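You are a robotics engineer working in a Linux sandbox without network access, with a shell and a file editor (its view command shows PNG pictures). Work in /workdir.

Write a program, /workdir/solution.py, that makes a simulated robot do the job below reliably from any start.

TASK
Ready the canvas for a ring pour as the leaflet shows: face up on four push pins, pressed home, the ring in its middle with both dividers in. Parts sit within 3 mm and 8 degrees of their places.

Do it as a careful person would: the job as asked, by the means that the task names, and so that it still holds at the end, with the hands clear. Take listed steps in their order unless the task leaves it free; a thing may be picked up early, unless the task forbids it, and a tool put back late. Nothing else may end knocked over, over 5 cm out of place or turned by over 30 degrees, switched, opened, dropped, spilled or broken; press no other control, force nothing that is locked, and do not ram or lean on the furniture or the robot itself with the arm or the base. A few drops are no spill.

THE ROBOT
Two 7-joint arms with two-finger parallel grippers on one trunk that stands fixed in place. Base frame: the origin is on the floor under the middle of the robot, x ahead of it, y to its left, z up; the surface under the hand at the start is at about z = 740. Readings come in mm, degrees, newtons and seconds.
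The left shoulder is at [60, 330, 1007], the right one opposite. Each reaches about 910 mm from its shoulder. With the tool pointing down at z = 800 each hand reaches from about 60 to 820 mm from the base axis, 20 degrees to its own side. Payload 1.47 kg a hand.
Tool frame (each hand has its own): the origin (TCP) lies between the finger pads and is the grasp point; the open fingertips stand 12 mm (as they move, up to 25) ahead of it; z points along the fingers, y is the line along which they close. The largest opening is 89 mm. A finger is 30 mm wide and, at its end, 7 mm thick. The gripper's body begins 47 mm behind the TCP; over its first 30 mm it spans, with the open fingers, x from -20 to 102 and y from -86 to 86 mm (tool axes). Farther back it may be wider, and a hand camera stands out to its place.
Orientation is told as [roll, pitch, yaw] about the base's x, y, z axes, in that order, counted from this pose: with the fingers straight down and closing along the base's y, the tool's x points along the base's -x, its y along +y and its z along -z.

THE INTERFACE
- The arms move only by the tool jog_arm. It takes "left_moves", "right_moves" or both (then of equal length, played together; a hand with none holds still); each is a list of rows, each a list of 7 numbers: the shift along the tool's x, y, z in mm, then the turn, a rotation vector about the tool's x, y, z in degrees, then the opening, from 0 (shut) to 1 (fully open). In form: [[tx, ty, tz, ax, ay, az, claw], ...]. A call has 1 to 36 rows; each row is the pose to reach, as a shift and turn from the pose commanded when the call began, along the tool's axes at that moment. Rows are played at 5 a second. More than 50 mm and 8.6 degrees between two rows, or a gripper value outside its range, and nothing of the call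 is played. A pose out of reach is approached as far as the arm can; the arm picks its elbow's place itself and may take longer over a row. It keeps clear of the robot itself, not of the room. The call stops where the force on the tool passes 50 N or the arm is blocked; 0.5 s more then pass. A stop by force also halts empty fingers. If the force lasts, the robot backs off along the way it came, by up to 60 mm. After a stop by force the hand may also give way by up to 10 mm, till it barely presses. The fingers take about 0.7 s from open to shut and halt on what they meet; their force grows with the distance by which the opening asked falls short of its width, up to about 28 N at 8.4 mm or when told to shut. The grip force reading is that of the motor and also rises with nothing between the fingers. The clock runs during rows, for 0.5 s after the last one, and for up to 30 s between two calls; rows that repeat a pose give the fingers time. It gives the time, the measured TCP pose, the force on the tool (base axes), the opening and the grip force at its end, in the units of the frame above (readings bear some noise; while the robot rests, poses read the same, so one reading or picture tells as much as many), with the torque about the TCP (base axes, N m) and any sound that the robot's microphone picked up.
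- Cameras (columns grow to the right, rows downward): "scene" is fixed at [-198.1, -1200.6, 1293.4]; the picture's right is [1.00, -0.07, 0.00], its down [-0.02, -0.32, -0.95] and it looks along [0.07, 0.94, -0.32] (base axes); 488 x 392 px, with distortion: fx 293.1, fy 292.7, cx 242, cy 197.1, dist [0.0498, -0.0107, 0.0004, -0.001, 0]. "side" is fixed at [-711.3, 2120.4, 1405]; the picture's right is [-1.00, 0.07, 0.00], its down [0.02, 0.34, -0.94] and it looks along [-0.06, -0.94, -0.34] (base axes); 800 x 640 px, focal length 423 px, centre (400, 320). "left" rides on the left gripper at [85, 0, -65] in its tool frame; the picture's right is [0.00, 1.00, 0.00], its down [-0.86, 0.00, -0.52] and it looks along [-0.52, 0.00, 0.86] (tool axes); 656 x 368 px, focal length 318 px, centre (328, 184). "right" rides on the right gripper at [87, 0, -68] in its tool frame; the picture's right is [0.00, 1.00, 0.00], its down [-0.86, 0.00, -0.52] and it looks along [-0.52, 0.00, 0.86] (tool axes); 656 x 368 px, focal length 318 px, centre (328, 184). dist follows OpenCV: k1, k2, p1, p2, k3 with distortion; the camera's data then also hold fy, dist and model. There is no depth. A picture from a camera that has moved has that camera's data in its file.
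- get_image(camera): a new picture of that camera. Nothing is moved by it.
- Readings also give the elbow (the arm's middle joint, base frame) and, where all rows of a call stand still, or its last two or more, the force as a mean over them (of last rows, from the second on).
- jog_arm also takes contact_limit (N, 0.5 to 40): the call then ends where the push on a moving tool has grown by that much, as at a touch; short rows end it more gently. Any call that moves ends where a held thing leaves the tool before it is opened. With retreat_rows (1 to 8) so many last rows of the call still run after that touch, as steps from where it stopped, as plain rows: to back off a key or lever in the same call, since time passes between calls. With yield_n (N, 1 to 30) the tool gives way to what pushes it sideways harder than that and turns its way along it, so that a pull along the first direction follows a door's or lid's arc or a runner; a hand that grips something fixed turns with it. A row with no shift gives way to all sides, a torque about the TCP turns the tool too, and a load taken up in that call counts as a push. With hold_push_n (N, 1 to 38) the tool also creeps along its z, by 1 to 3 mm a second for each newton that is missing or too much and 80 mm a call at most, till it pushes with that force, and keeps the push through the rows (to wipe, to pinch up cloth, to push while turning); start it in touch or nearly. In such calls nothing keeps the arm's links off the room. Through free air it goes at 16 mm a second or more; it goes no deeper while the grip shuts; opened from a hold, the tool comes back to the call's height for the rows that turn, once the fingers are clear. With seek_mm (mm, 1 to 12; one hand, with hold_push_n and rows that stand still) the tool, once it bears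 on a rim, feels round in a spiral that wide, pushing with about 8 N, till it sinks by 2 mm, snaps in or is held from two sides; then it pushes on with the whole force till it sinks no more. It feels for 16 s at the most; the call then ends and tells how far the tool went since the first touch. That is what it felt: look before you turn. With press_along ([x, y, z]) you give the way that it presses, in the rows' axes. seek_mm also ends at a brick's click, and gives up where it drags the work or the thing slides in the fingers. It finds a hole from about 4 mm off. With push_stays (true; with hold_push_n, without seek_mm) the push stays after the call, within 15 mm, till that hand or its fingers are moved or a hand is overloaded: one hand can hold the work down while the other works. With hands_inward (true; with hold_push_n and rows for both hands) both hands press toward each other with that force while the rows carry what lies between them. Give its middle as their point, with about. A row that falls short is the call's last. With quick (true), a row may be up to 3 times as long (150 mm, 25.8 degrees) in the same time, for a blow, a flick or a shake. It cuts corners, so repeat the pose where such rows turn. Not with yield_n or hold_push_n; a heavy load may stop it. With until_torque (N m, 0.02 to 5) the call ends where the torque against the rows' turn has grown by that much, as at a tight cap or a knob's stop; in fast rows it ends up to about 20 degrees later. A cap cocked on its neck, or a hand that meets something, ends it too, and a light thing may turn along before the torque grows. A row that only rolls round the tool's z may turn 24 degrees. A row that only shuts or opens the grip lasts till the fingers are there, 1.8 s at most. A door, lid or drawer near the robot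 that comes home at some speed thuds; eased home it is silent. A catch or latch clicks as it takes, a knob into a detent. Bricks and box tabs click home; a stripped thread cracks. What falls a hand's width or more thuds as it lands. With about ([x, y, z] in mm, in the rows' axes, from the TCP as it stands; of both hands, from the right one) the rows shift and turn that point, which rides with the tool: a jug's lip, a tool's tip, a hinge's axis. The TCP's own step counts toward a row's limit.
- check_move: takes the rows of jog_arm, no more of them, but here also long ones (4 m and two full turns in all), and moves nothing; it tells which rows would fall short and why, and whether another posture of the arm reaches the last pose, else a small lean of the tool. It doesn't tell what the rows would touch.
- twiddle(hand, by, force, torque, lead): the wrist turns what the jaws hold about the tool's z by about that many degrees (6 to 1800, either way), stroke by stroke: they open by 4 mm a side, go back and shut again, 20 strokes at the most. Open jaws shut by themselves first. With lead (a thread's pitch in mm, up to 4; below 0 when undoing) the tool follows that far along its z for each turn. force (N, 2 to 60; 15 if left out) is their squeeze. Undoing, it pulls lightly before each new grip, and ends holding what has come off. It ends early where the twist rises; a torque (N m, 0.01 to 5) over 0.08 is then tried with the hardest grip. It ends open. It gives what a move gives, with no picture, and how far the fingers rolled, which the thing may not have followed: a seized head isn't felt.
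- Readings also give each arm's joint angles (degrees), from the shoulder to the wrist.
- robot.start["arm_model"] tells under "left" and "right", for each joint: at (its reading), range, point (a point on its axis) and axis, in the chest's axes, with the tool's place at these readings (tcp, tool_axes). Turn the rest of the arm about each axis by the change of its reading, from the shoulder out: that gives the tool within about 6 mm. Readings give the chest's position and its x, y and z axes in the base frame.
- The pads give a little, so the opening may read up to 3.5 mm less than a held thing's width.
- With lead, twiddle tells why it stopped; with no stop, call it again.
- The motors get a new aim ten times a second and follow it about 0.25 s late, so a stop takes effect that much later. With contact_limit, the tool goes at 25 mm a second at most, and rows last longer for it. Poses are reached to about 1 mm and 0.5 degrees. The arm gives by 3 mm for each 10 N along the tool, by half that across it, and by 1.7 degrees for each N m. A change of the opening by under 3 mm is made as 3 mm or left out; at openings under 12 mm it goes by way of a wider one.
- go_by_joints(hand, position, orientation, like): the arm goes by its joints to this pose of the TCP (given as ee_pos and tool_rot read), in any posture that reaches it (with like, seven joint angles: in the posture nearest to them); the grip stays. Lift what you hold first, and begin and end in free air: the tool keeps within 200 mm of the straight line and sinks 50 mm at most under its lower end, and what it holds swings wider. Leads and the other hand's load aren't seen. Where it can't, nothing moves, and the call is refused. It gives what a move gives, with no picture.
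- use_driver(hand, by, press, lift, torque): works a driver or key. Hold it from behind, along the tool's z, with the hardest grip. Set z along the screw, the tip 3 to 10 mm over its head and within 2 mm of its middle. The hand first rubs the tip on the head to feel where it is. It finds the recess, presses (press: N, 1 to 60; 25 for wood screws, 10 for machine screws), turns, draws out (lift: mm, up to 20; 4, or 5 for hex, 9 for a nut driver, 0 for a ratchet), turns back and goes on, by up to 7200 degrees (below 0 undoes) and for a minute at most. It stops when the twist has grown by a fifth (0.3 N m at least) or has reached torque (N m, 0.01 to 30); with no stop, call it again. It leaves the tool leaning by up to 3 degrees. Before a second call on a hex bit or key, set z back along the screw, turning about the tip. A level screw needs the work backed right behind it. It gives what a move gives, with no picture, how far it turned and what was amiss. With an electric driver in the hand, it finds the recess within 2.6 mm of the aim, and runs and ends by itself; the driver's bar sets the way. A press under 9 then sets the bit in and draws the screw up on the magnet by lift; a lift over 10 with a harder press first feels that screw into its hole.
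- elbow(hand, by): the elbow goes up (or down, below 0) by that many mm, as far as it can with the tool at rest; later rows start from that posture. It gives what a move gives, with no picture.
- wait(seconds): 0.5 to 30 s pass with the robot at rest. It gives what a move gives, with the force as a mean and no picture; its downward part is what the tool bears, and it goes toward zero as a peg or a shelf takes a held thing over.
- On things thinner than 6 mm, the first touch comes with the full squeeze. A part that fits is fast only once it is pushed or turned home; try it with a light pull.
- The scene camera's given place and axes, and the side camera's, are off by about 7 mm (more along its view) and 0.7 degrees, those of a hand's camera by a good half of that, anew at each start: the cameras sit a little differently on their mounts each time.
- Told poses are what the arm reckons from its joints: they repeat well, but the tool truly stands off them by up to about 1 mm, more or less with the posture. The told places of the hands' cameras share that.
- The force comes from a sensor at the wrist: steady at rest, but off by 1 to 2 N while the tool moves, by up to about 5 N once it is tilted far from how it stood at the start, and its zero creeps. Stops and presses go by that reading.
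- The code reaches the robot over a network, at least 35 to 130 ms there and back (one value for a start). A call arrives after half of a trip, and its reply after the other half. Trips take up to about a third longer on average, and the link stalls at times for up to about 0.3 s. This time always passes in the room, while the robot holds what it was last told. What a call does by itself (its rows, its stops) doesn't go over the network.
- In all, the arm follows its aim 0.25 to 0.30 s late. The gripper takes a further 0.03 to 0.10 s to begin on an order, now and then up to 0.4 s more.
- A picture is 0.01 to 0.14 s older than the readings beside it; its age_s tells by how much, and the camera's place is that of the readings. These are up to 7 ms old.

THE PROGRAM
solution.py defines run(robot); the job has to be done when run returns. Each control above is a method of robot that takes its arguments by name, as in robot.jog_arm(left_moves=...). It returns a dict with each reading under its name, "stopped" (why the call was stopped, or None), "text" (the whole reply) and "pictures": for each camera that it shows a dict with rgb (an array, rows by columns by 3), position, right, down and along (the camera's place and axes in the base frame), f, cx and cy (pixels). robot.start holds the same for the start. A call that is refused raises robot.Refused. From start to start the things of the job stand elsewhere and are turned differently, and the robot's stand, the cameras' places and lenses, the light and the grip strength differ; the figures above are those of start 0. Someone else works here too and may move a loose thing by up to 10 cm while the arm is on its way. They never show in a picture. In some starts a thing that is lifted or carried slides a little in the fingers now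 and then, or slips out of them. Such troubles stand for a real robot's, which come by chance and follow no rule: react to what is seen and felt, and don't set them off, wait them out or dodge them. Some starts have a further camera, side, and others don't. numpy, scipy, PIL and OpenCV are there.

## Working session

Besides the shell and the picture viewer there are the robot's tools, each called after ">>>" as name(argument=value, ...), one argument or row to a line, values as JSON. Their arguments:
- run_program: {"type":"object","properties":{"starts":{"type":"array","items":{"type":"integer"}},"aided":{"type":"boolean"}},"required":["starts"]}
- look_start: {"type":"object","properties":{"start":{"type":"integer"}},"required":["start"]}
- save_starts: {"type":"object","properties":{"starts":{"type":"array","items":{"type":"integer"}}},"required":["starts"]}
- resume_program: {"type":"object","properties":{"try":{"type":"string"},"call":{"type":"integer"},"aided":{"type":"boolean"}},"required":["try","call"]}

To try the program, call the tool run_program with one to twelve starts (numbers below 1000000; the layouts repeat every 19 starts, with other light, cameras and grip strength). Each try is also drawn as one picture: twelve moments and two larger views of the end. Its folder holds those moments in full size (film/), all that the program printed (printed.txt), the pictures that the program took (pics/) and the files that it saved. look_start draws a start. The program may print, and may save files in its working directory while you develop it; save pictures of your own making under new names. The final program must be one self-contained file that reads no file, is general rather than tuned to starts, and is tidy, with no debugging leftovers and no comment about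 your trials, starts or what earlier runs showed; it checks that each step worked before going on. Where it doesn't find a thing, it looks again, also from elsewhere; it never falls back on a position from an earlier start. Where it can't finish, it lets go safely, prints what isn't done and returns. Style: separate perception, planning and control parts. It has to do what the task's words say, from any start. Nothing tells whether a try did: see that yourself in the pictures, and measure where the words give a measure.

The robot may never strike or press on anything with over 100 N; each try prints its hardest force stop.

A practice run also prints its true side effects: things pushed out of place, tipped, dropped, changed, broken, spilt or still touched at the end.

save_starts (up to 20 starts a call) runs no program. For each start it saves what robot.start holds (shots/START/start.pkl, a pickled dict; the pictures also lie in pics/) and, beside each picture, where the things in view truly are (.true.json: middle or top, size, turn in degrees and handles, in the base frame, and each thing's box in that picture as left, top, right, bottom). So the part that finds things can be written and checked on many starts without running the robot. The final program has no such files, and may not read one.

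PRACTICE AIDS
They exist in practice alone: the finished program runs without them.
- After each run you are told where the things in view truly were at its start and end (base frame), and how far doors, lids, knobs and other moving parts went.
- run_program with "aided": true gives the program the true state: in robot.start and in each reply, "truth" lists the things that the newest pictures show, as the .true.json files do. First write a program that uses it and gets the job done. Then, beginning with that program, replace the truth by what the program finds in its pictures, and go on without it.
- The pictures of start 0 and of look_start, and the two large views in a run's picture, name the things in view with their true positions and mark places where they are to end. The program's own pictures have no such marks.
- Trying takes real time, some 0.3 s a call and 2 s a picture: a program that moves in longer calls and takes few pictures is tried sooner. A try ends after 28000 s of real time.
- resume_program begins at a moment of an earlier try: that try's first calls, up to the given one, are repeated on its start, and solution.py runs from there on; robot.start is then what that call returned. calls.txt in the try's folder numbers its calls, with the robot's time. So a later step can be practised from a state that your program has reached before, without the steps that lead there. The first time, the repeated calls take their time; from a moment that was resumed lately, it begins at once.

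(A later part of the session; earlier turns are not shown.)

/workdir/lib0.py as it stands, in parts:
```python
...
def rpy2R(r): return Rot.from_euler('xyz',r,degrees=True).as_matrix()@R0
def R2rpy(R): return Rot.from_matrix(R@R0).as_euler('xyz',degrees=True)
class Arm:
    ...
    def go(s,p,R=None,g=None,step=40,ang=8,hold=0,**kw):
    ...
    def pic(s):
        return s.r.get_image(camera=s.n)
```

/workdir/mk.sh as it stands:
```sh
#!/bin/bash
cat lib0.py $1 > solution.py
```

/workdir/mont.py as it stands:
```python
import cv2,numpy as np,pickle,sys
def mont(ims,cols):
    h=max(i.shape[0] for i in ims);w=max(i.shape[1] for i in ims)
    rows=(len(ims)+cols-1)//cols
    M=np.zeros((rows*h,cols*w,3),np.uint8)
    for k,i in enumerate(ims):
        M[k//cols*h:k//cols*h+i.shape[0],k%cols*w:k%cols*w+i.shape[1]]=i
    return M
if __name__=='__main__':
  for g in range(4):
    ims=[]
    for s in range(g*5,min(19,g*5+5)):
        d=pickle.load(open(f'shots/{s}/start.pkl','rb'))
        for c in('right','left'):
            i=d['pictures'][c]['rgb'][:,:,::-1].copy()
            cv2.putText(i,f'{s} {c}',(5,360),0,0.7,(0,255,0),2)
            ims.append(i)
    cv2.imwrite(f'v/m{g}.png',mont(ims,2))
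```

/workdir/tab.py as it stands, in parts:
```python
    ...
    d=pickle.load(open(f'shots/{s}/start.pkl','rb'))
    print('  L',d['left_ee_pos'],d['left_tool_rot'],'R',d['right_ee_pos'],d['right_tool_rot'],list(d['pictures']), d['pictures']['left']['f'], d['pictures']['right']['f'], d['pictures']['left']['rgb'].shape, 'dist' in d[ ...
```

View /workdir/v/a.png

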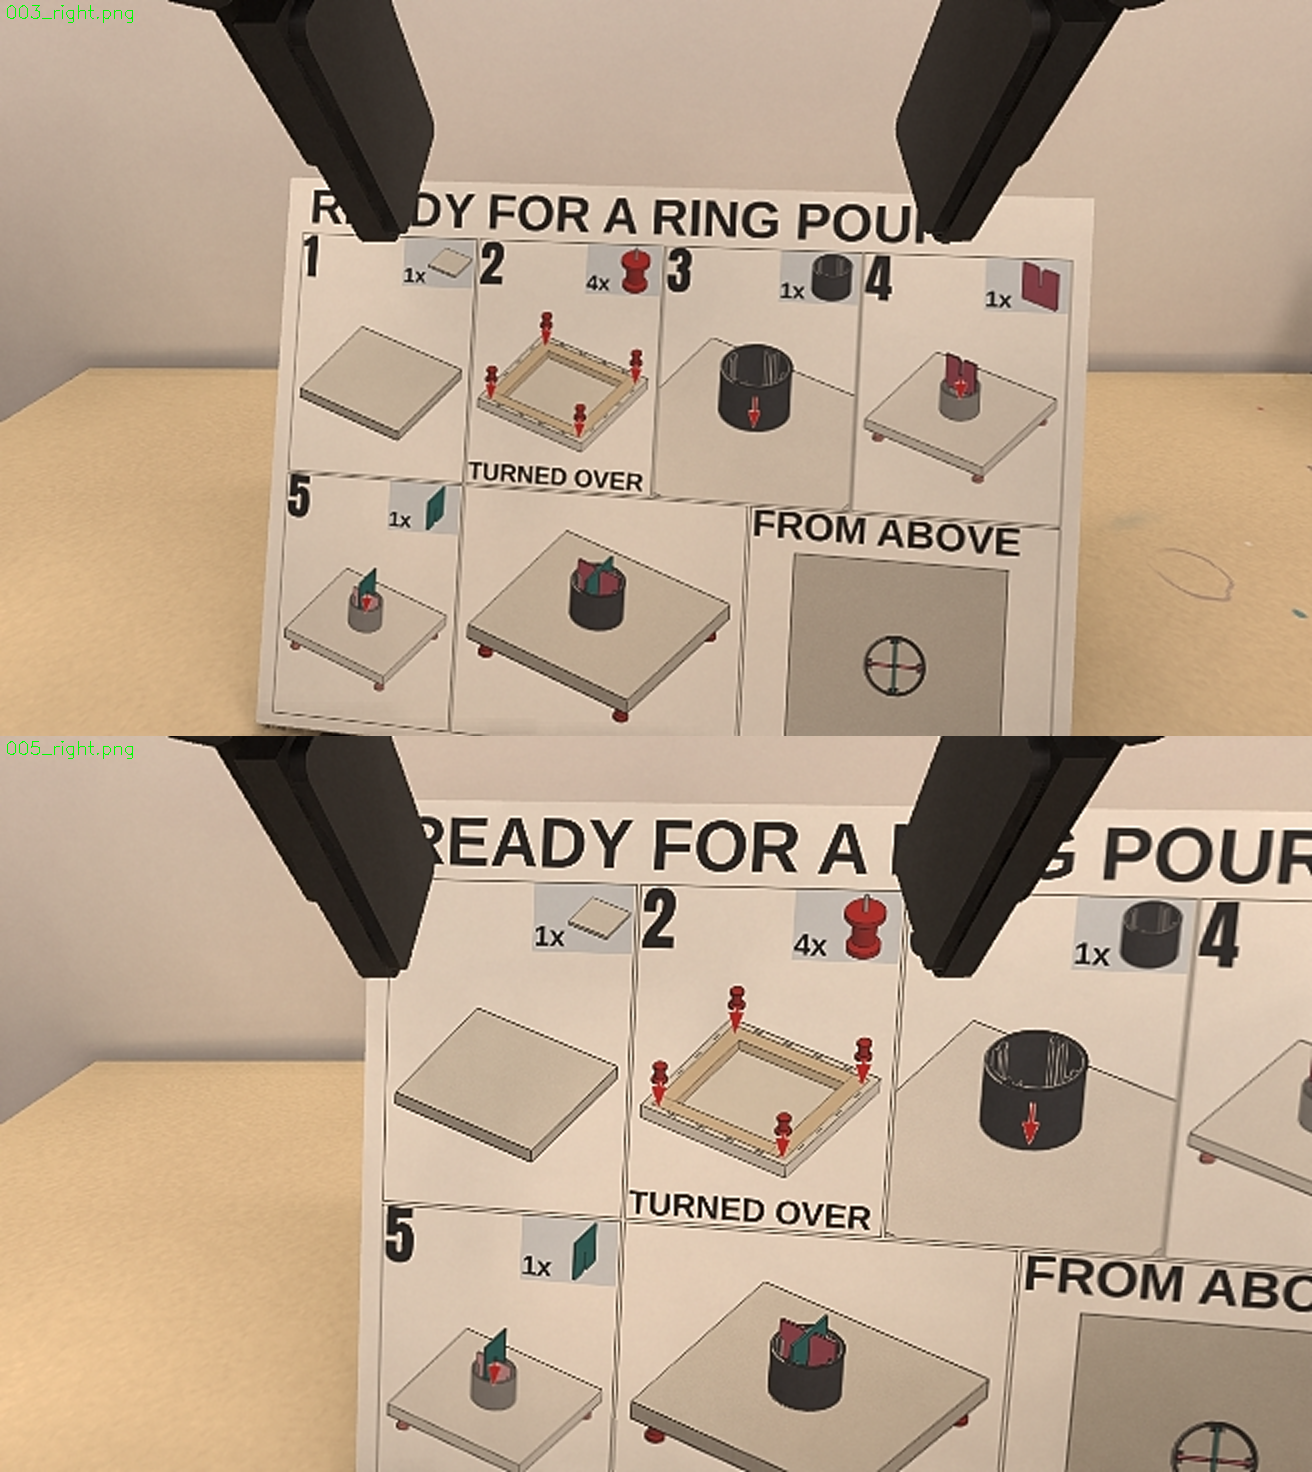

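View /workdir/v/b.png

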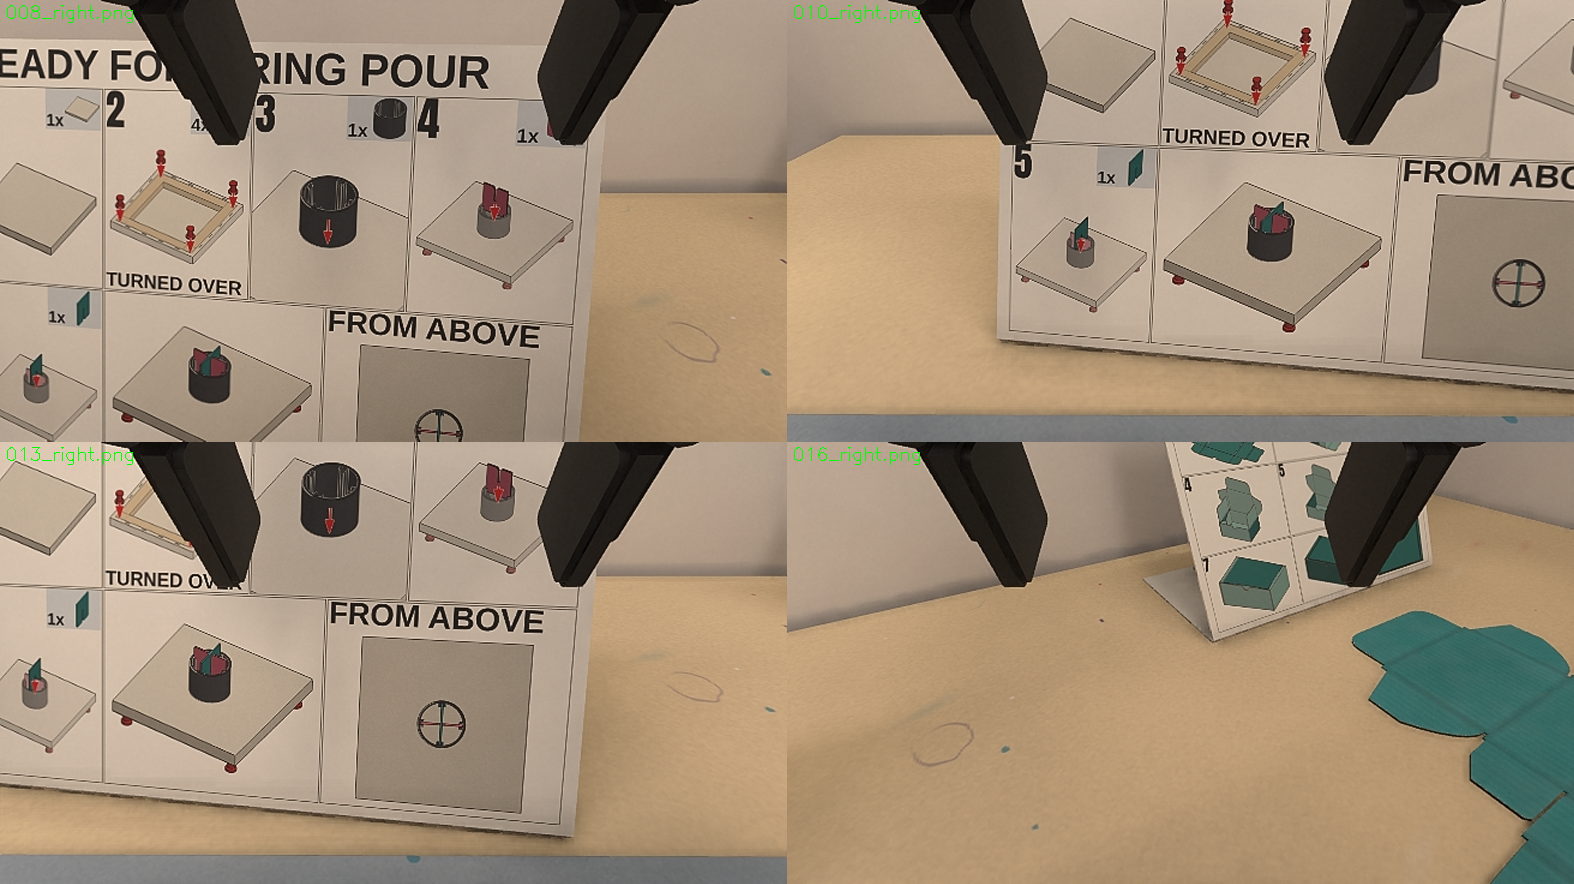

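View /workdir/v/c.png

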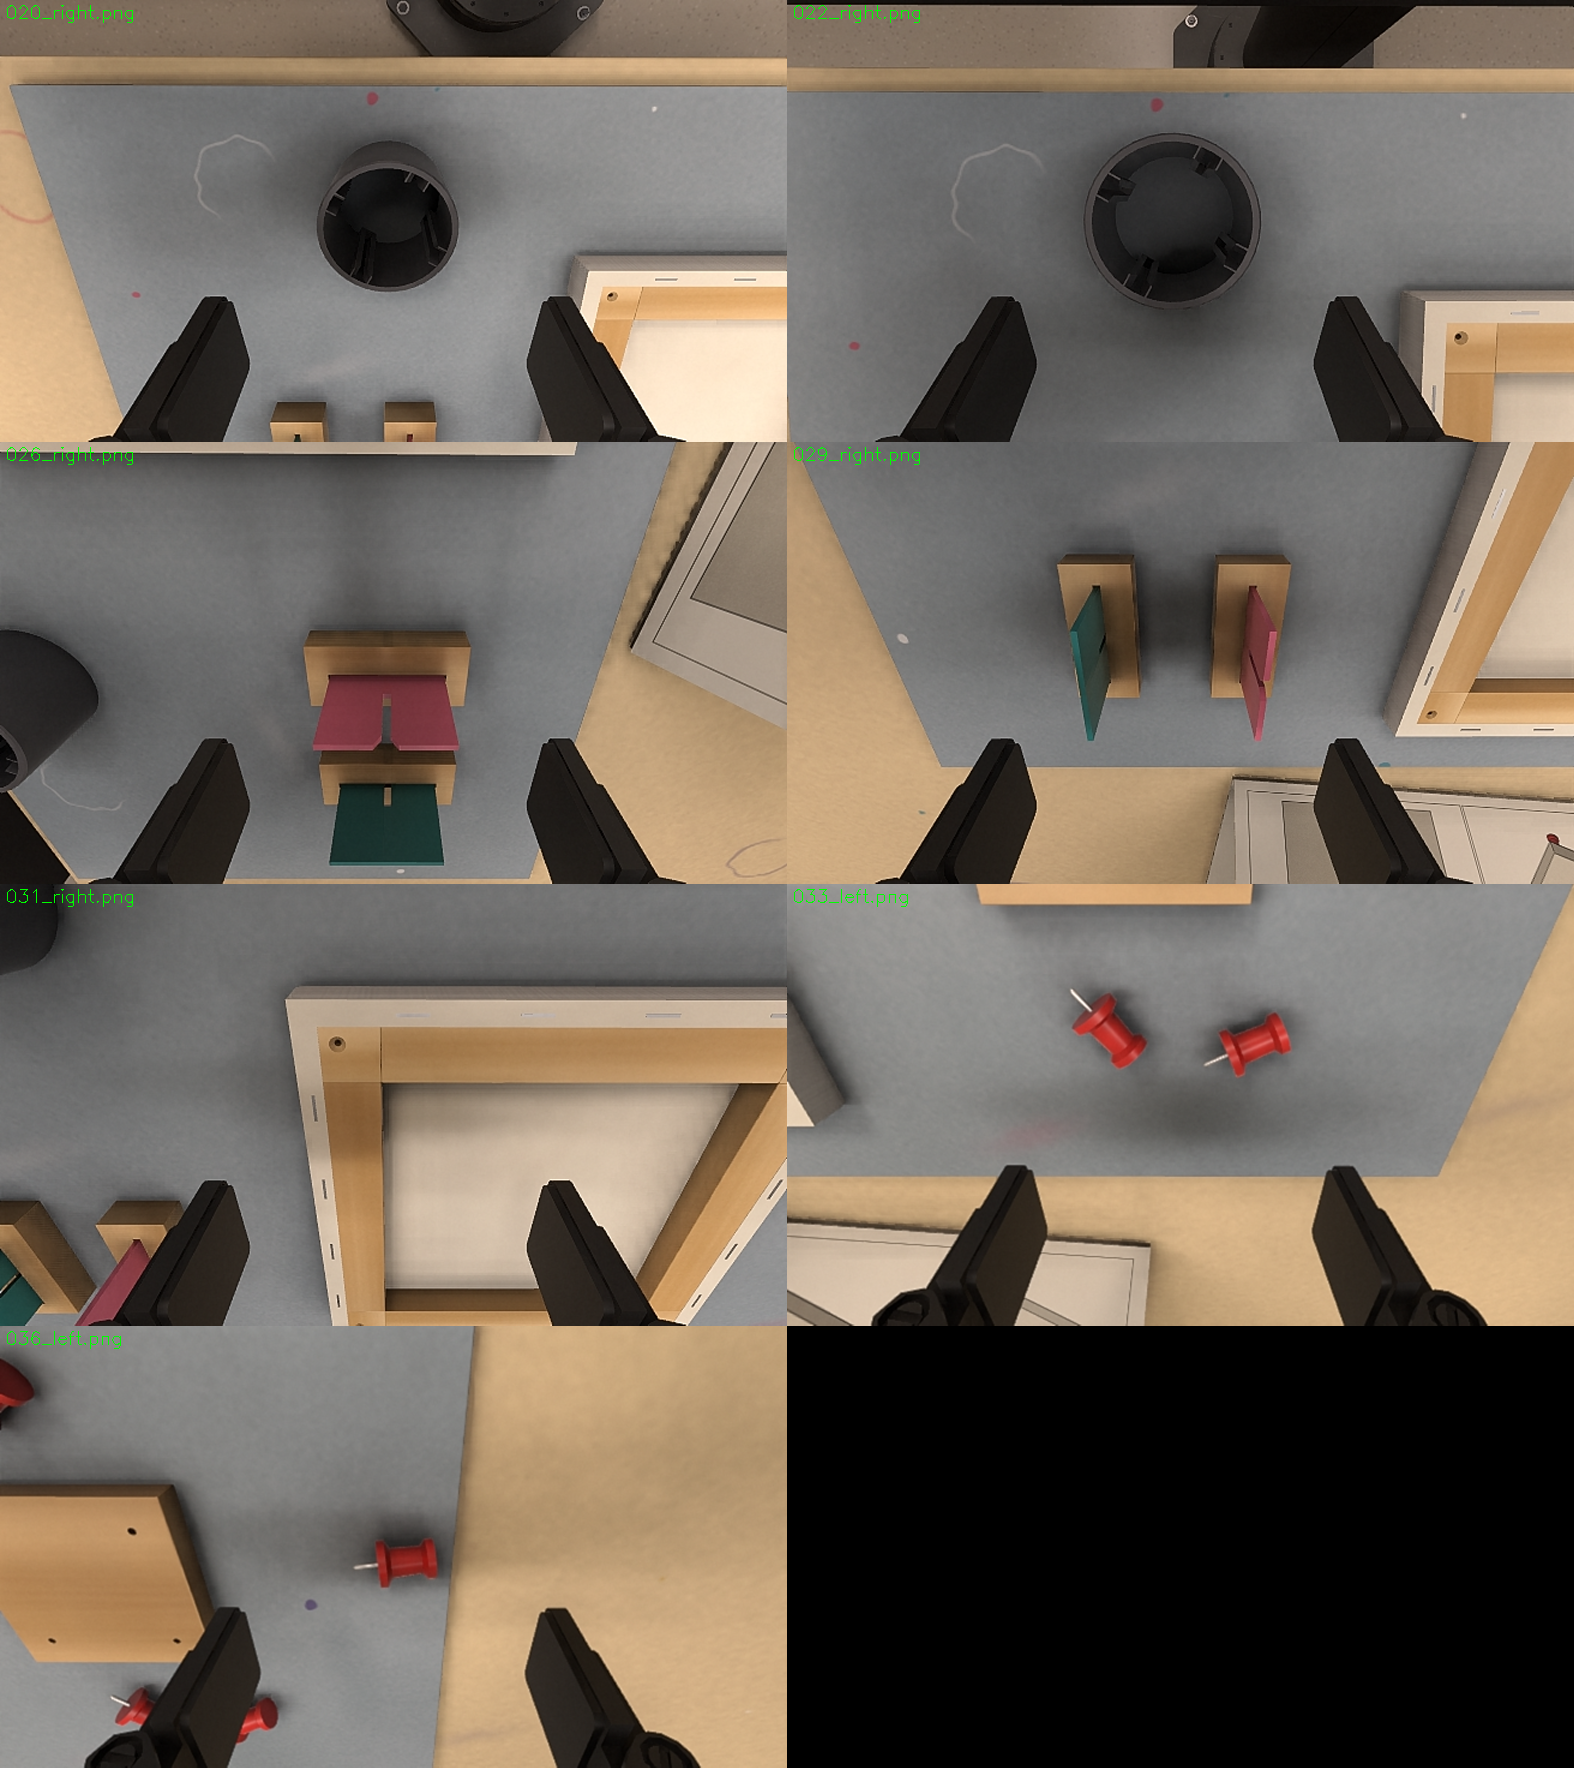

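View /workdir/runs/002_start0/film.png

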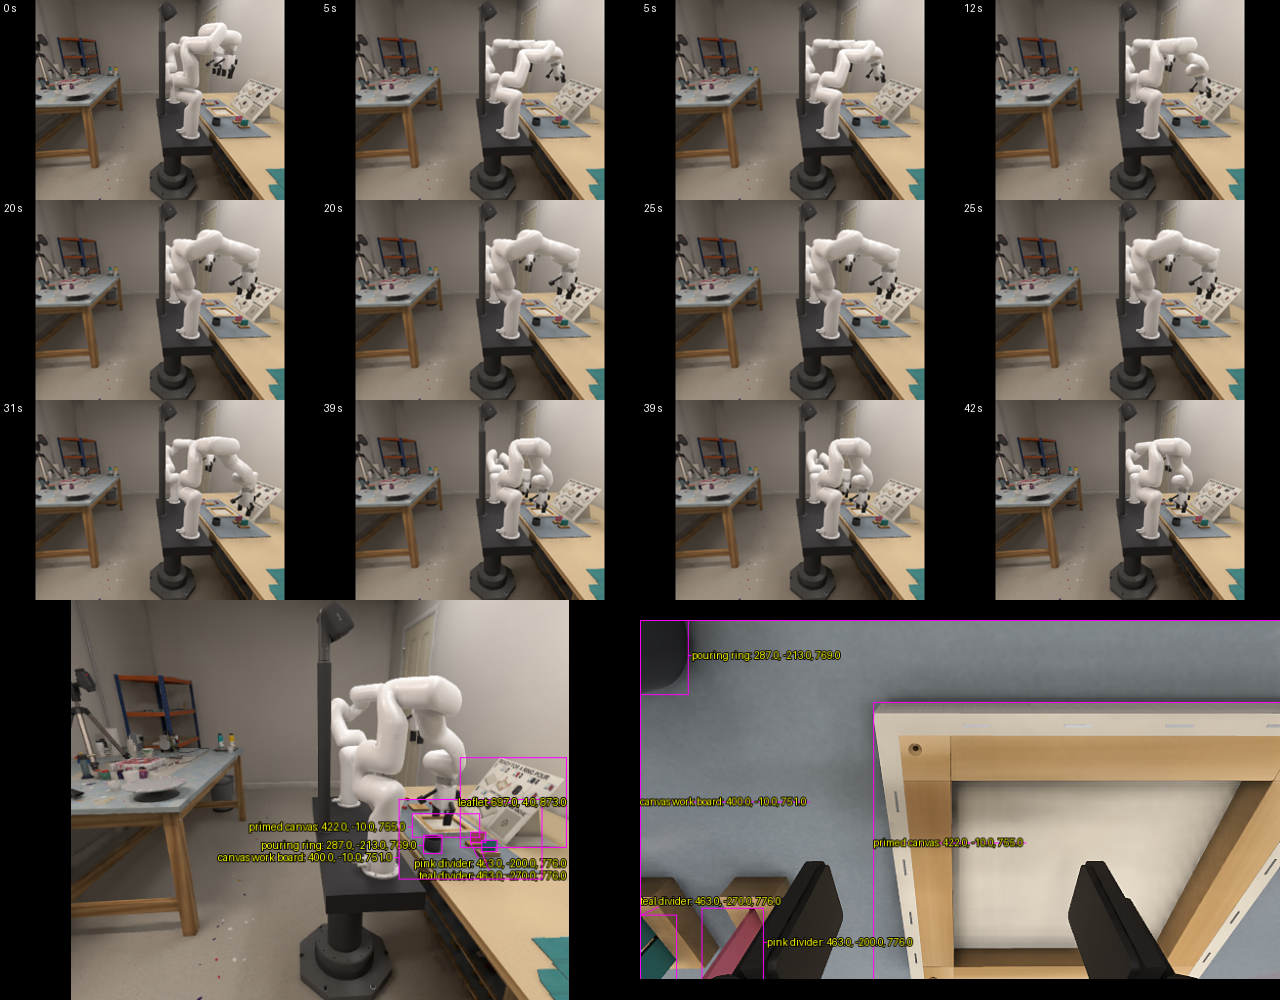

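```bash
cd /workdir; cat > crop.py <<'E'
import sys,cv2,numpy as np
from mont import mont
# crop.py out cols  file,x0,y0,x1,y1,scale[,gamma] ...
ims=[]
for a in sys.argv[3:]:
    t=a.split(',');i=cv2.imread(t[0]);x0,y0,x1,y1=map(int,t[1:5]);s=float(t[5])
    i=i[y0:y1,x0:x1]
    if len(t)>6:i=(255*(i/255.)**float(t[6])).astype(np.uint8)
    ims.append(cv2.resize(i,None,fx=s,fy=s,interpolation=cv2.INTER_CUBIC))
cv2.imwrite(sys.argv[1],mont(ims,int(sys.argv[2])))
E
P=runs/002_start0/pics; python3 crop.py v/a.png 2 $P/022_right.png,235,100,405,270,4,0.5 $P/020_right.png,245,100,405,260,4,0.5 $P/036_left.png,280,160,370,230,7 $P/031_right.png,230,90,330,170,6; ls runs/002_start0/film
```

```text
00_0s.png
01_5s.png
02_5s.png
03_12s.png
04_20s.png
05_20s.png
06_25s.png
07_25s.png
08_31s.png
09_39s.png
10_39s.png
11_42s.png
```

View /workdir/v/a.png

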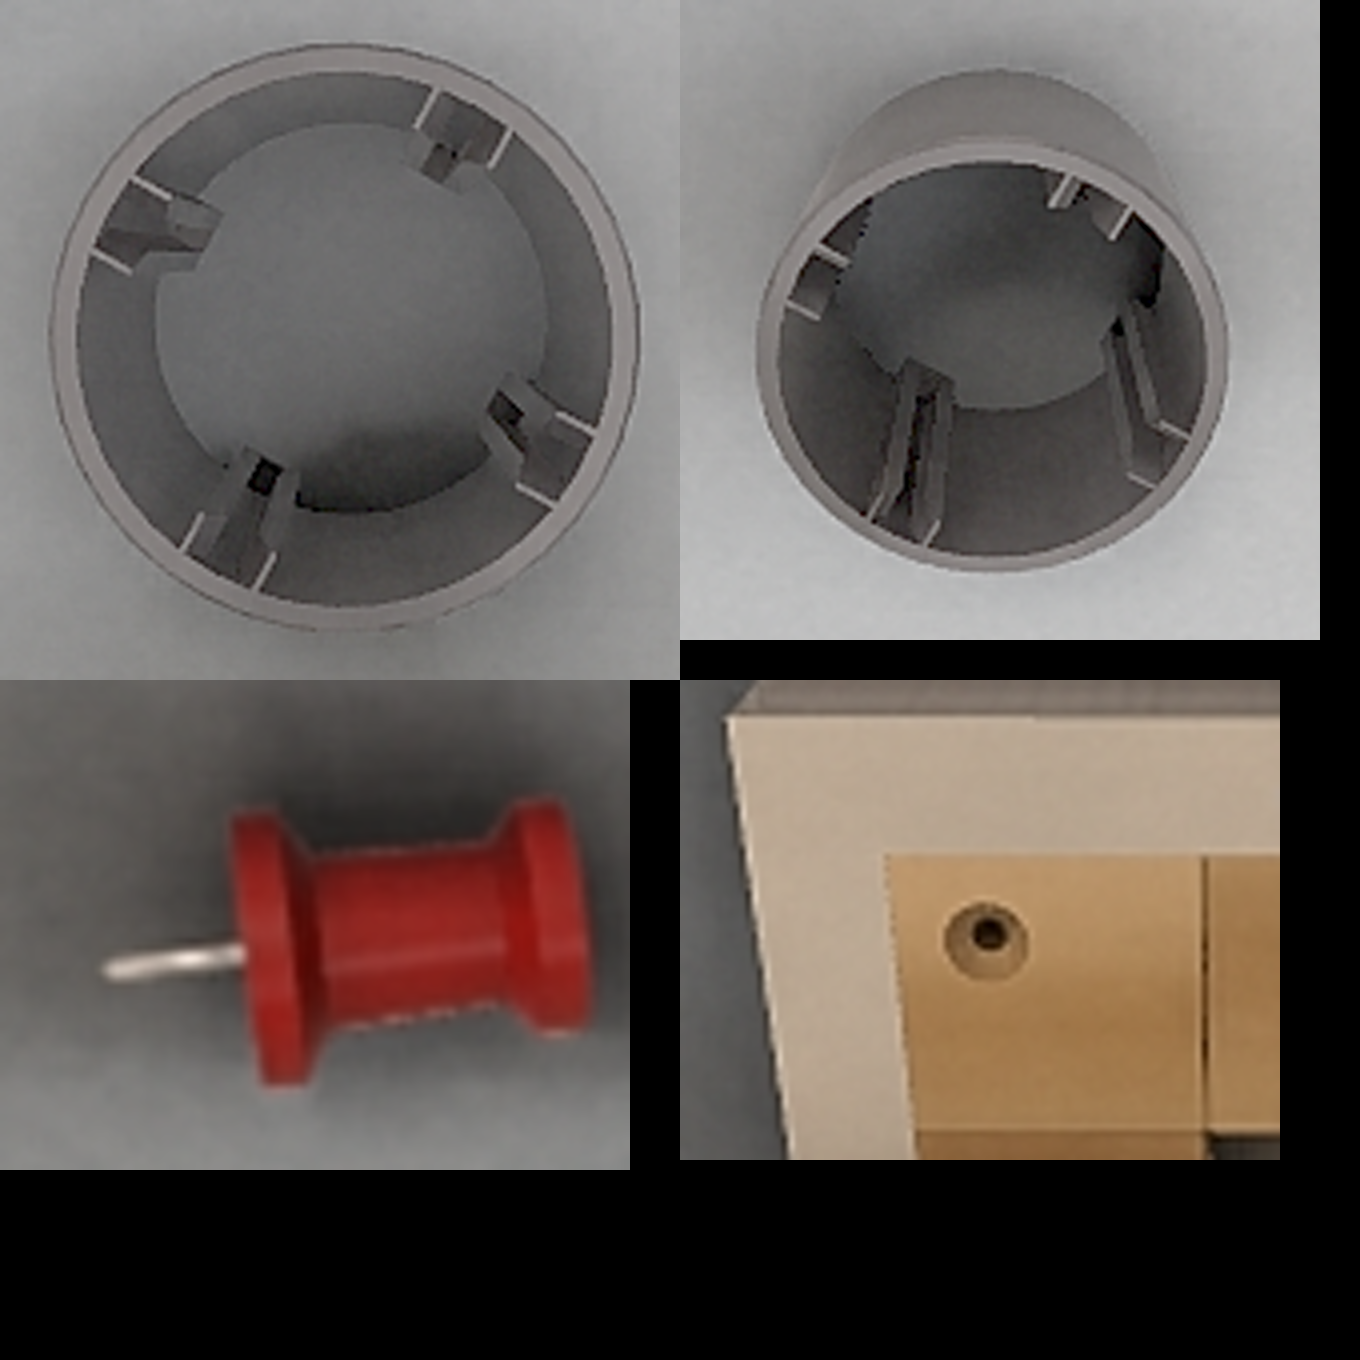

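```bash
cd /workdir; cat > e2.py <<'E'
def look_R(along,right):
    # tool rotation so that the hand camera looks along 'along' with picture right = 'right'
    a=np.array(along,float);a/=np.linalg.norm(a);r=np.array(right,float);d=np.cross(a,r)
    C=np.array([[0,1,0],[-0.856,0,-0.517],[-0.517,0,0.856]]).T
    return np.array([r,d,a]).T@C.T
def run(robot):
    L=Arm(robot,'left');R=Arm(robot,'right')
    L.go([450,130,900],[0,0,0])
    Rr=look_R([0,1,0],[-1,0,0])
    print(R2rpy(Rr))
    R.go([450,-200,1000],[0,0,90])
    R.go(np.array([450,-130,960])-Rr@np.array([87,0,-68]),Rr)
    for g in (1,0.25,0):
        L.go(L.p,g=g,hold=5);R.pic()
    L.go(L.p,[0,0,-90])
    for g in (0,0.25,0.5,1):
        L.go(L.p,g=g,hold=5);R.pic()
    R.go(np.array([450,-20,905])-Rr@np.array([87,0,-68]),Rr)
    for g in (1,0.5,0.25,0):
        L.go(L.p,g=g,hold=5);R.pic()
    L.go(L.p,[0,0,0])
    for g in (0,0.25):
        L.go(L.p,g=g,hold=5);R.pic();L.pic()
E
./mk.sh e2.py
```

```text
(no output)
```

>>> run_program(
  starts=[0],
  aided=true,
)

```text
start 0: the program ran to its end; ended at 44 s after 34 calls; force stops 0; side effects: none; picture: runs/003_start0/film.png
truly, at the start (base frame, mm): primed canvas middle [422.0, -10.0, 755.0], turned -90.0 degrees; pouring ring middle [287.0, -213.0, 769.0], turned 61.0 degrees; pink divider middle [463.0, -200.0, 776.0], turned 0.0 degrees; teal divider middle [463.0, -270.0, 776.0], turned 0.0 degrees; push pin middle [330.0, 211.0, 755.0], turned -171.0 degrees; push pin middle [494.0, 264.0, 755.0], turned 45.0 degrees; push pin middle [484.0, 211.0, 755.0], turned -32.0 degrees; push pin middle [390.0, 345.0, 755.0], turned 27.0 degrees; canvas work board middle [400.0, -10.0, 751.0], turned -90.0 degrees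; leaflet middle [697.0, 4.0, 873.0], turned -96.0 degrees
truly, at the end (base frame, mm): primed canvas middle [422.0, -10.0, 755.0], turned -90.0 degrees; pouring ring middle [287.0, -213.0, 769.0], turned 61.0 degrees; pink divider middle [463.0, -200.0, 776.0], turned 0.0 degrees; teal divider middle [463.0, -270.0, 776.0], turned 0.0 degrees; push pin middle [330.0, 211.0, 755.0], turned -171.0 degrees; push pin middle [494.0, 264.0, 755.0], turned 45.0 degrees; push pin middle [484.0, 211.0, 755.0], turned -32.0 degrees; push pin middle [390.0, 345.0, 755.0], turned 27.0 degrees; canvas work board middle [400.0, -10.0, 751.0], turned -90.0 degrees; leaflet middle [697.0, 4.0, 873.0], turned -96.0 degrees
 900.4] [0.0, 0.0, 0.0] F [-0.4, -0.2, 0.0] w 21.6 q [60.2, -1.4, -32.9, 129.9, -0.9, 51.2, -152.1]
left t 12.6 cmd [450. 130. 900.] [0. 0. 0.] at [450.0, 129.8, 900.4] [0.0, 0.0, 0.0] F [-0.4, -0.4, 0.1] w 0.0 q [60.2, -1.4, -32.9, 129.9, -0.9, 51.2, -152.1]
left t 17.3 cmd [450. 130. 900.] [  0.   0. -90.] at [449.9, 130.1, 899.9] [-0.1, -0.3, -76.0] F [-0.5, 0.0, -0.1] w 0.0 q [139.8, -102.2, -62.0, 122.5, -85.4, 119.8, -175.5]
left t 19.2 cmd [450. 130. 900.] [  0.   0. -90.] at [450.6, 129.8, 899.6] [0.0, -0.1, -75.9] F [-0.3, 0.3, 0.0] w 0.0 q [140.0, -102.0, -62.0, 122.3, -85.4, 119.8, -175.4]
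left t 21.6 cmd [450. 130. 900.] [  0.   0. -90.] at [450.6, 129.8, 899.6] [0.0, -0.1, -75.9] F [-0.2, 0.2, 0.0] w 22.0 q [140.0, -102.0, -62.0, 122.3, -85.4, 119.8, -175.4]
left t 23.8 cmd [450. 130. 900.] [  0.   0. -90.] at [450.6, 129.8, 899.6] [0.0, -0.1, -75.9] F [-0.2, 0.3, 0.0] w 44.6 q [140.0, -102.0, -62.0, 122.3, -85.4, 119.8, -175.4]
left t 26.2 cmd [450. 130. 900.] [  0.   0. -90.] at [450.6, 129.9, 899.6] [0.0, -0.1, -75.9] F [-0.3, 0.4, 0.0] w 88.9 q [140.0, -102.0, -62.0, 122.3, -85.4, 119.8, -175.4]
right t 27.2 cmd [450.   83.2 944.3] [  0.  -58.9  90. ] at [442.0, -186.9, 1004.0] [0.4, 0.0, 79.3] F [0.3, -0.1, -0.2] w 88.9 q [161.9, -112.1, -27.1, 114.8, -88.6, 154.9, -175.2]
left t 29.1 cmd [450. 130. 900.] [  0.   0. -90.] at [450.6, 129.9, 899.6] [0.0, -0.1, -75.9] F [-0.2, 0.2, 0.1] w 88.9 q [140.0, -102.0, -62.1, 122.3, -85.4, 119.8, -175.4]
left t 31.6 cmd [450. 130. 900.] [  0.   0. -90.] at [450.6, 129.9, 899.6] [0.0, -0.1, -75.9] F [-0.1, 0.2, 0.0] w 44.3 q [140.0, -102.0, -62.1, 122.3, -85.4, 119.8, -175.4]
left t 34.1 cmd [450. 130. 900.] [  0.   0. -90.] at [450.6, 129.9, 899.6] [0.0, -0.1, -75.9] F [-0.1, 0.2, 0.0] w 22.3 q [140.0, -102.0, -62.1, 122.3, -85.4, 119.8, -175.4]
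left t 36.3 cmd [450. 130. 900.] [  0.   0. -90.] at [450.6, 129.9, 899.6] [0.0, -0.1, -75.9] F [-0.2, 0.3, 0.0] w 0.0 q [140.0, -102.0, -62.1, 122.3, -85.4, 119.8, -175.4]
left t 39.6 cmd [450. 130. 900.] [0. 0. 0.] at [450.5, 130.1, 899.9] [0.1, -0.2, 14.2] F [0.1, -0.3, 0.0] w 0.0 q [136.4, -94.5, -66.3, 122.5, -80.9, 112.4, -86.1]
left t 41.5 cmd [450. 130. 900.] [0. 0. 0.] at [450.4, 129.6, 899.5] [0.1, -0.1, 14.1] F [-0.3, 0.4, 0.0] w 0.0 q [136.4, -94.5, -66.3, 122.5, -80.8, 112.4, -86.1]
left t 43.9 cmd [450. 130. 900.] [0. 0. 0.] at [450.4, 129.6, 899.5] [0.1, -0.1, 14.1] F [-0.2, 0.4, 0.0] w 22.0 q [136.4, -94.5, -66.3, 122.5, -80.8, 112.4, -86.1]
```

```bash
cd /workdir; cat > e2.py <<'E'
def run(robot):
    L=Arm(robot,'left');R=Arm(robot,'right')
    L.go([450,130,900],[0,0,0])
    R.go([400,-150,1000],[0,0,-20])
    Rr=rpy2R([90,0,31])
    R.go([400,-150,1000],[45,0,0])
    R.go(np.array([430,-150,980])-Rr@np.array([87,0,-68]),Rr)
    for g in (1,0.25,0):
        L.go(L.p,g=g,hold=5);R.pic()
    L.go(L.p,[0,0,90])
    for g in (0,0.25,0.5,1):
        L.go(L.p,g=g,hold=5);R.pic()
    R.go(np.array([450,-30,905])-Rr@np.array([87,0,-68]),Rr)
    for g in (1,0.5,0.25,0):
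        L.go(L.p,g=g,hold=5);R.pic()
    L.go(L.p,[0,0,0])
    for g in (0,0.25):
        L.go(L.p,g=g,hold=5);R.pic();L.pic()
E
./mk.sh e2.py
```

```text
(no output)
```

>>> run_program(
  starts=[0],
  aided=true,
)

```text
start 0: the program ran to its end; ended at 45 s after 35 calls; force stops 0; side effects: none; picture: runs/004_start0/film.png
truly, at the start (base frame, mm): primed canvas middle [422.0, -10.0, 755.0], turned -90.0 degrees; pouring ring middle [287.0, -213.0, 769.0], turned 61.0 degrees; pink divider middle [463.0, -200.0, 776.0], turned 0.0 degrees; teal divider middle [463.0, -270.0, 776.0], turned 0.0 degrees; push pin middle [330.0, 211.0, 755.0], turned -171.0 degrees; push pin middle [494.0, 264.0, 755.0], turned 45.0 degrees; push pin middle [484.0, 211.0, 755.0], turned -32.0 degrees; push pin middle [390.0, 345.0, 755.0], turned 27.0 degrees; canvas work board middle [400.0, -10.0, 751.0], turned -90.0 degrees; leaflet middle [697.0, 4.0, 873.0], turned -96.0 degrees
truly, at the end (base frame, mm): primed canvas middle [422.0, -10.0, 755.0], turned -90.0 degrees; pouring ring middle [287.0, -213.0, 769.0], turned 61.0 degrees; pink divider middle [463.0, -200.0, 776.0], turned 0.0 degrees; teal divider middle [463.0, -270.0, 776.0], turned 0.0 degrees; push pin middle [330.0, 211.0, 755.0], turned -171.0 degrees; push pin middle [494.0, 264.0, 755.0], turned 45.0 degrees; push pin middle [484.0, 211.0, 755.0], turned -32.0 degrees; push pin middle [390.0, 345.0, 755.0], turned 27.0 degrees; canvas work board middle [400.0, -10.0, 751.0], turned -90.0 degrees; leaflet middle [697.0, 4.0, 873.0], turned -96.0 degrees
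88.9 q [60.1, -1.3, -32.9, 129.9, -0.9, 51.2, -152.2]
left t 11.8 cmd [450. 130. 900.] [0. 0. 0.] at [450.4, 130.3, 900.3] [0.0, 0.0, 0.0] F [0.1, 0.4, -0.4] w 21.6 q [60.1, -1.3, -32.9, 129.9, -0.9, 51.2, -152.2]
left t 14.1 cmd [450. 130. 900.] [0. 0. 0.] at [450.4, 130.3, 900.3] [0.0, 0.0, 0.0] F [0.0, 0.5, -0.4] w 0.0 q [60.1, -1.3, -32.9, 129.9, -0.9, 51.2, -152.2]
left t 17.3 cmd [450. 130. 900.] [ 0.  0. 90.] at [450.1, 129.4, 900.1] [0.1, 0.0, 90.1] F [-0.2, 0.2, 0.1] w 0.0 q [56.0, -1.1, -28.7, 129.8, -0.7, 51.3, -62.1]
left t 19.2 cmd [450. 130. 900.] [ 0.  0. 90.] at [450.1, 129.4, 900.1] [0.1, 0.0, 90.0] F [-0.1, 0.3, -0.2] w 0.0 q [56.0, -1.1, -28.7, 129.8, -0.7, 51.3, -62.3]
left t 21.6 cmd [450. 130. 900.] [ 0.  0. 90.] at [450.1, 129.4, 900.1] [0.1, 0.0, 90.0] F [-0.1, 0.2, 0.0] w 22.0 q [56.0, -1.1, -28.7, 129.8, -0.7, 51.3, -62.3]
left t 23.8 cmd [450. 130. 900.] [ 0.  0. 90.] at [450.1, 129.4, 900.1] [0.1, 0.0, 90.0] F [-0.1, 0.4, -0.1] w 44.6 q [56.0, -1.1, -28.7, 129.8, -0.7, 51.3, -62.3]
left t 26.2 cmd [450. 130. 900.] [ 0.  0. 90.] at [450.1, 129.4, 900.1] [0.1, 0.0, 90.0] F [-0.1, 0.3, 0.0] w 88.9 q [56.0, -1.1, -28.7, 129.8, -0.7, 51.3, -62.3]
right t 27.9 cmd [489.6  73.1 905. ] [90. -0. 31.] at [490.2, 73.5, 905.1] [90.1, -0.1, 31.1] F [-0.2, 0.5, -0.5] w 88.9 q [146.5, -111.3, -87.4, 94.4, -23.2, 61.5, -175.6]
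left t 29.8 cmd [450. 130. 900.] [ 0.  0. 90.] at [450.2, 129.7, 900.1] [0.1, 0.0, 90.0] F [-0.3, 0.2, -0.2] w 88.9 q [56.0, -1.2, -28.7, 129.8, -0.7, 51.3, -62.3]
left t 32.2 cmd [450. 130. 900.] [ 0.  0. 90.] at [450.2, 129.7, 900.1] [0.1, 0.0, 90.0] F [-0.4, 0.0, -0.2] w 44.3 q [56.0, -1.2, -28.7, 129.8, -0.7, 51.3, -62.3]
left t 34.7 cmd [450. 130. 900.] [ 0.  0. 90.] at [450.2, 129.7, 900.1] [0.1, 0.0, 90.0] F [-0.2, 0.2, -0.2] w 22.3 q [56.0, -1.2, -28.7, 129.8, -0.7, 51.3, -62.3]
left t 36.9 cmd [450. 130. 900.] [ 0.  0. 90.] at [450.2, 129.7, 900.1] [0.1, 0.0, 90.0] F [-0.2, 0.3, -0.2] w 0.0 q [56.0, -1.2, -28.7, 129.8, -0.7, 51.3, -62.3]
left t 40.2 cmd [450. 130. 900.] [0. 0. 0.] at [450.0, 129.7, 900.1] [0.0, 0.0, -0.2] F [-0.4, 0.1, -0.1] w 0.0 q [54.1, -1.2, -26.9, 129.9, -0.7, 51.2, -152.5]
left t 42.0 cmd [450. 130. 900.] [0. 0. 0.] at [450.0, 129.7, 900.1] [0.0, 0.0, -0.1] F [-0.6, 0.2, -0.1] w 0.0 q [54.2, -1.2, -26.9, 129.9, -0.7, 51.2, -152.3]
left t 44.7 cmd [450. 130. 900.] [0. 0. 0.] at [450.0, 129.6, 900.1] [0.0, 0.0, -0.1] F [-0.4, 0.1, -0.2] w 22.0 q [54.2, -1.2, -26.9, 129.9, -0.7, 51.2, -152.3]
```

```bash
cd /workdir; P=runs/004_start0/pics; ls $P | grep png | tr '\n' ' '; cat > ortho.py <<'E'
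import cv2,json,numpy as np,sys,glob
from mont import mont
def load(f):
    c=json.load(open(f.replace('.png','.json')));c={k:np.array(v) if isinstance(v,list) else v for k,v in c.items()};c['bgr']=cv2.imread(f);c['rgb']=c['bgr'][:,:,::-1];return c
def proj(c,P):
    d=P-c['position'];z=d@c['along'];return np.stack([c['cx']+c['f']*(d@c['right'])/z,c['cy']+c['f']*(d@c['down'])/z],-1)
def ortho(c,o,u,v,ur,vr,s):
    U,V=np.meshgrid(np.arange(ur[0],ur[1],1/s),np.arange(vr[0],vr[1],1/s))
    m=proj(c,np.array(o)+U[...,None]*np.array(u)+V[...,None]*np.array(v)).astype(np.float32)
    return cv2.remap(c['bgr'],m[...,0],m[...,1],cv2.INTER_CUBIC)
def grid(i,ur,vr,s,st=10):
    j=i.copy()
    for x in range(int(np.ceil(ur[0]/st))*st,ur[1],st):
        cv2.line(j,(int((x-ur[0])*s),0),(int((x-ur[0])*s),i.shape[0]),(0,255,255) if x%50 else (0,0,255),1)
    for x in range(int(np.ceil(vr[0]/st))*st,vr[1],st):
        cv2.line(j,(0,int((x-vr[0])*s)),(i.shape[1],int((x-vr[0])*s)),(0,255,255) if x%50 else (0,0,255),1)
    return cv2.addWeighted(i,0.75,j,0.25,0)
if __name__=='__main__':
    fs=sorted(glob.glob('runs/004_start0/pics/0*_right.png'))[1:]
    ims=[]
    for f in [fs[i] for i in (0,2,3,4,5,6)]:
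        c=load(f);i=ortho(c,[450,130,900],[1,0,0],[0,0,-1],(-120,110),(-240,40),2.2);i=(255*(i/255.)**0.6).astype(np.uint8);ims.append(grid(i,(-120,110),(-240,40),2.2))
    cv2.imwrite('v/a.png',mont(ims,3))
    ims=[]
    for f in fs[7:]:
        c=load(f);i=ortho(c,[450,130,900],[1,0,0],[0,0,-1],(-60,60),(-70,40),4);i=(255*(i/255.)**0.6).astype(np.uint8);ims.append(grid(i,(-60,60),(-70,40),4))
    cv2.imwrite('v/b.png',mont(ims,3))
E
python3 ortho.py
```

```text
000_left.png 000_right.png 000_scene.png 000_side.png 007_right.png 010_right.png 012_right.png 016_right.png 018_right.png 021_right.png 023_right.png 027_right.png 029_right.png 031_right.png 034_right.png 038_right.png 039_left.png 041_right.png 042_left.png 
```

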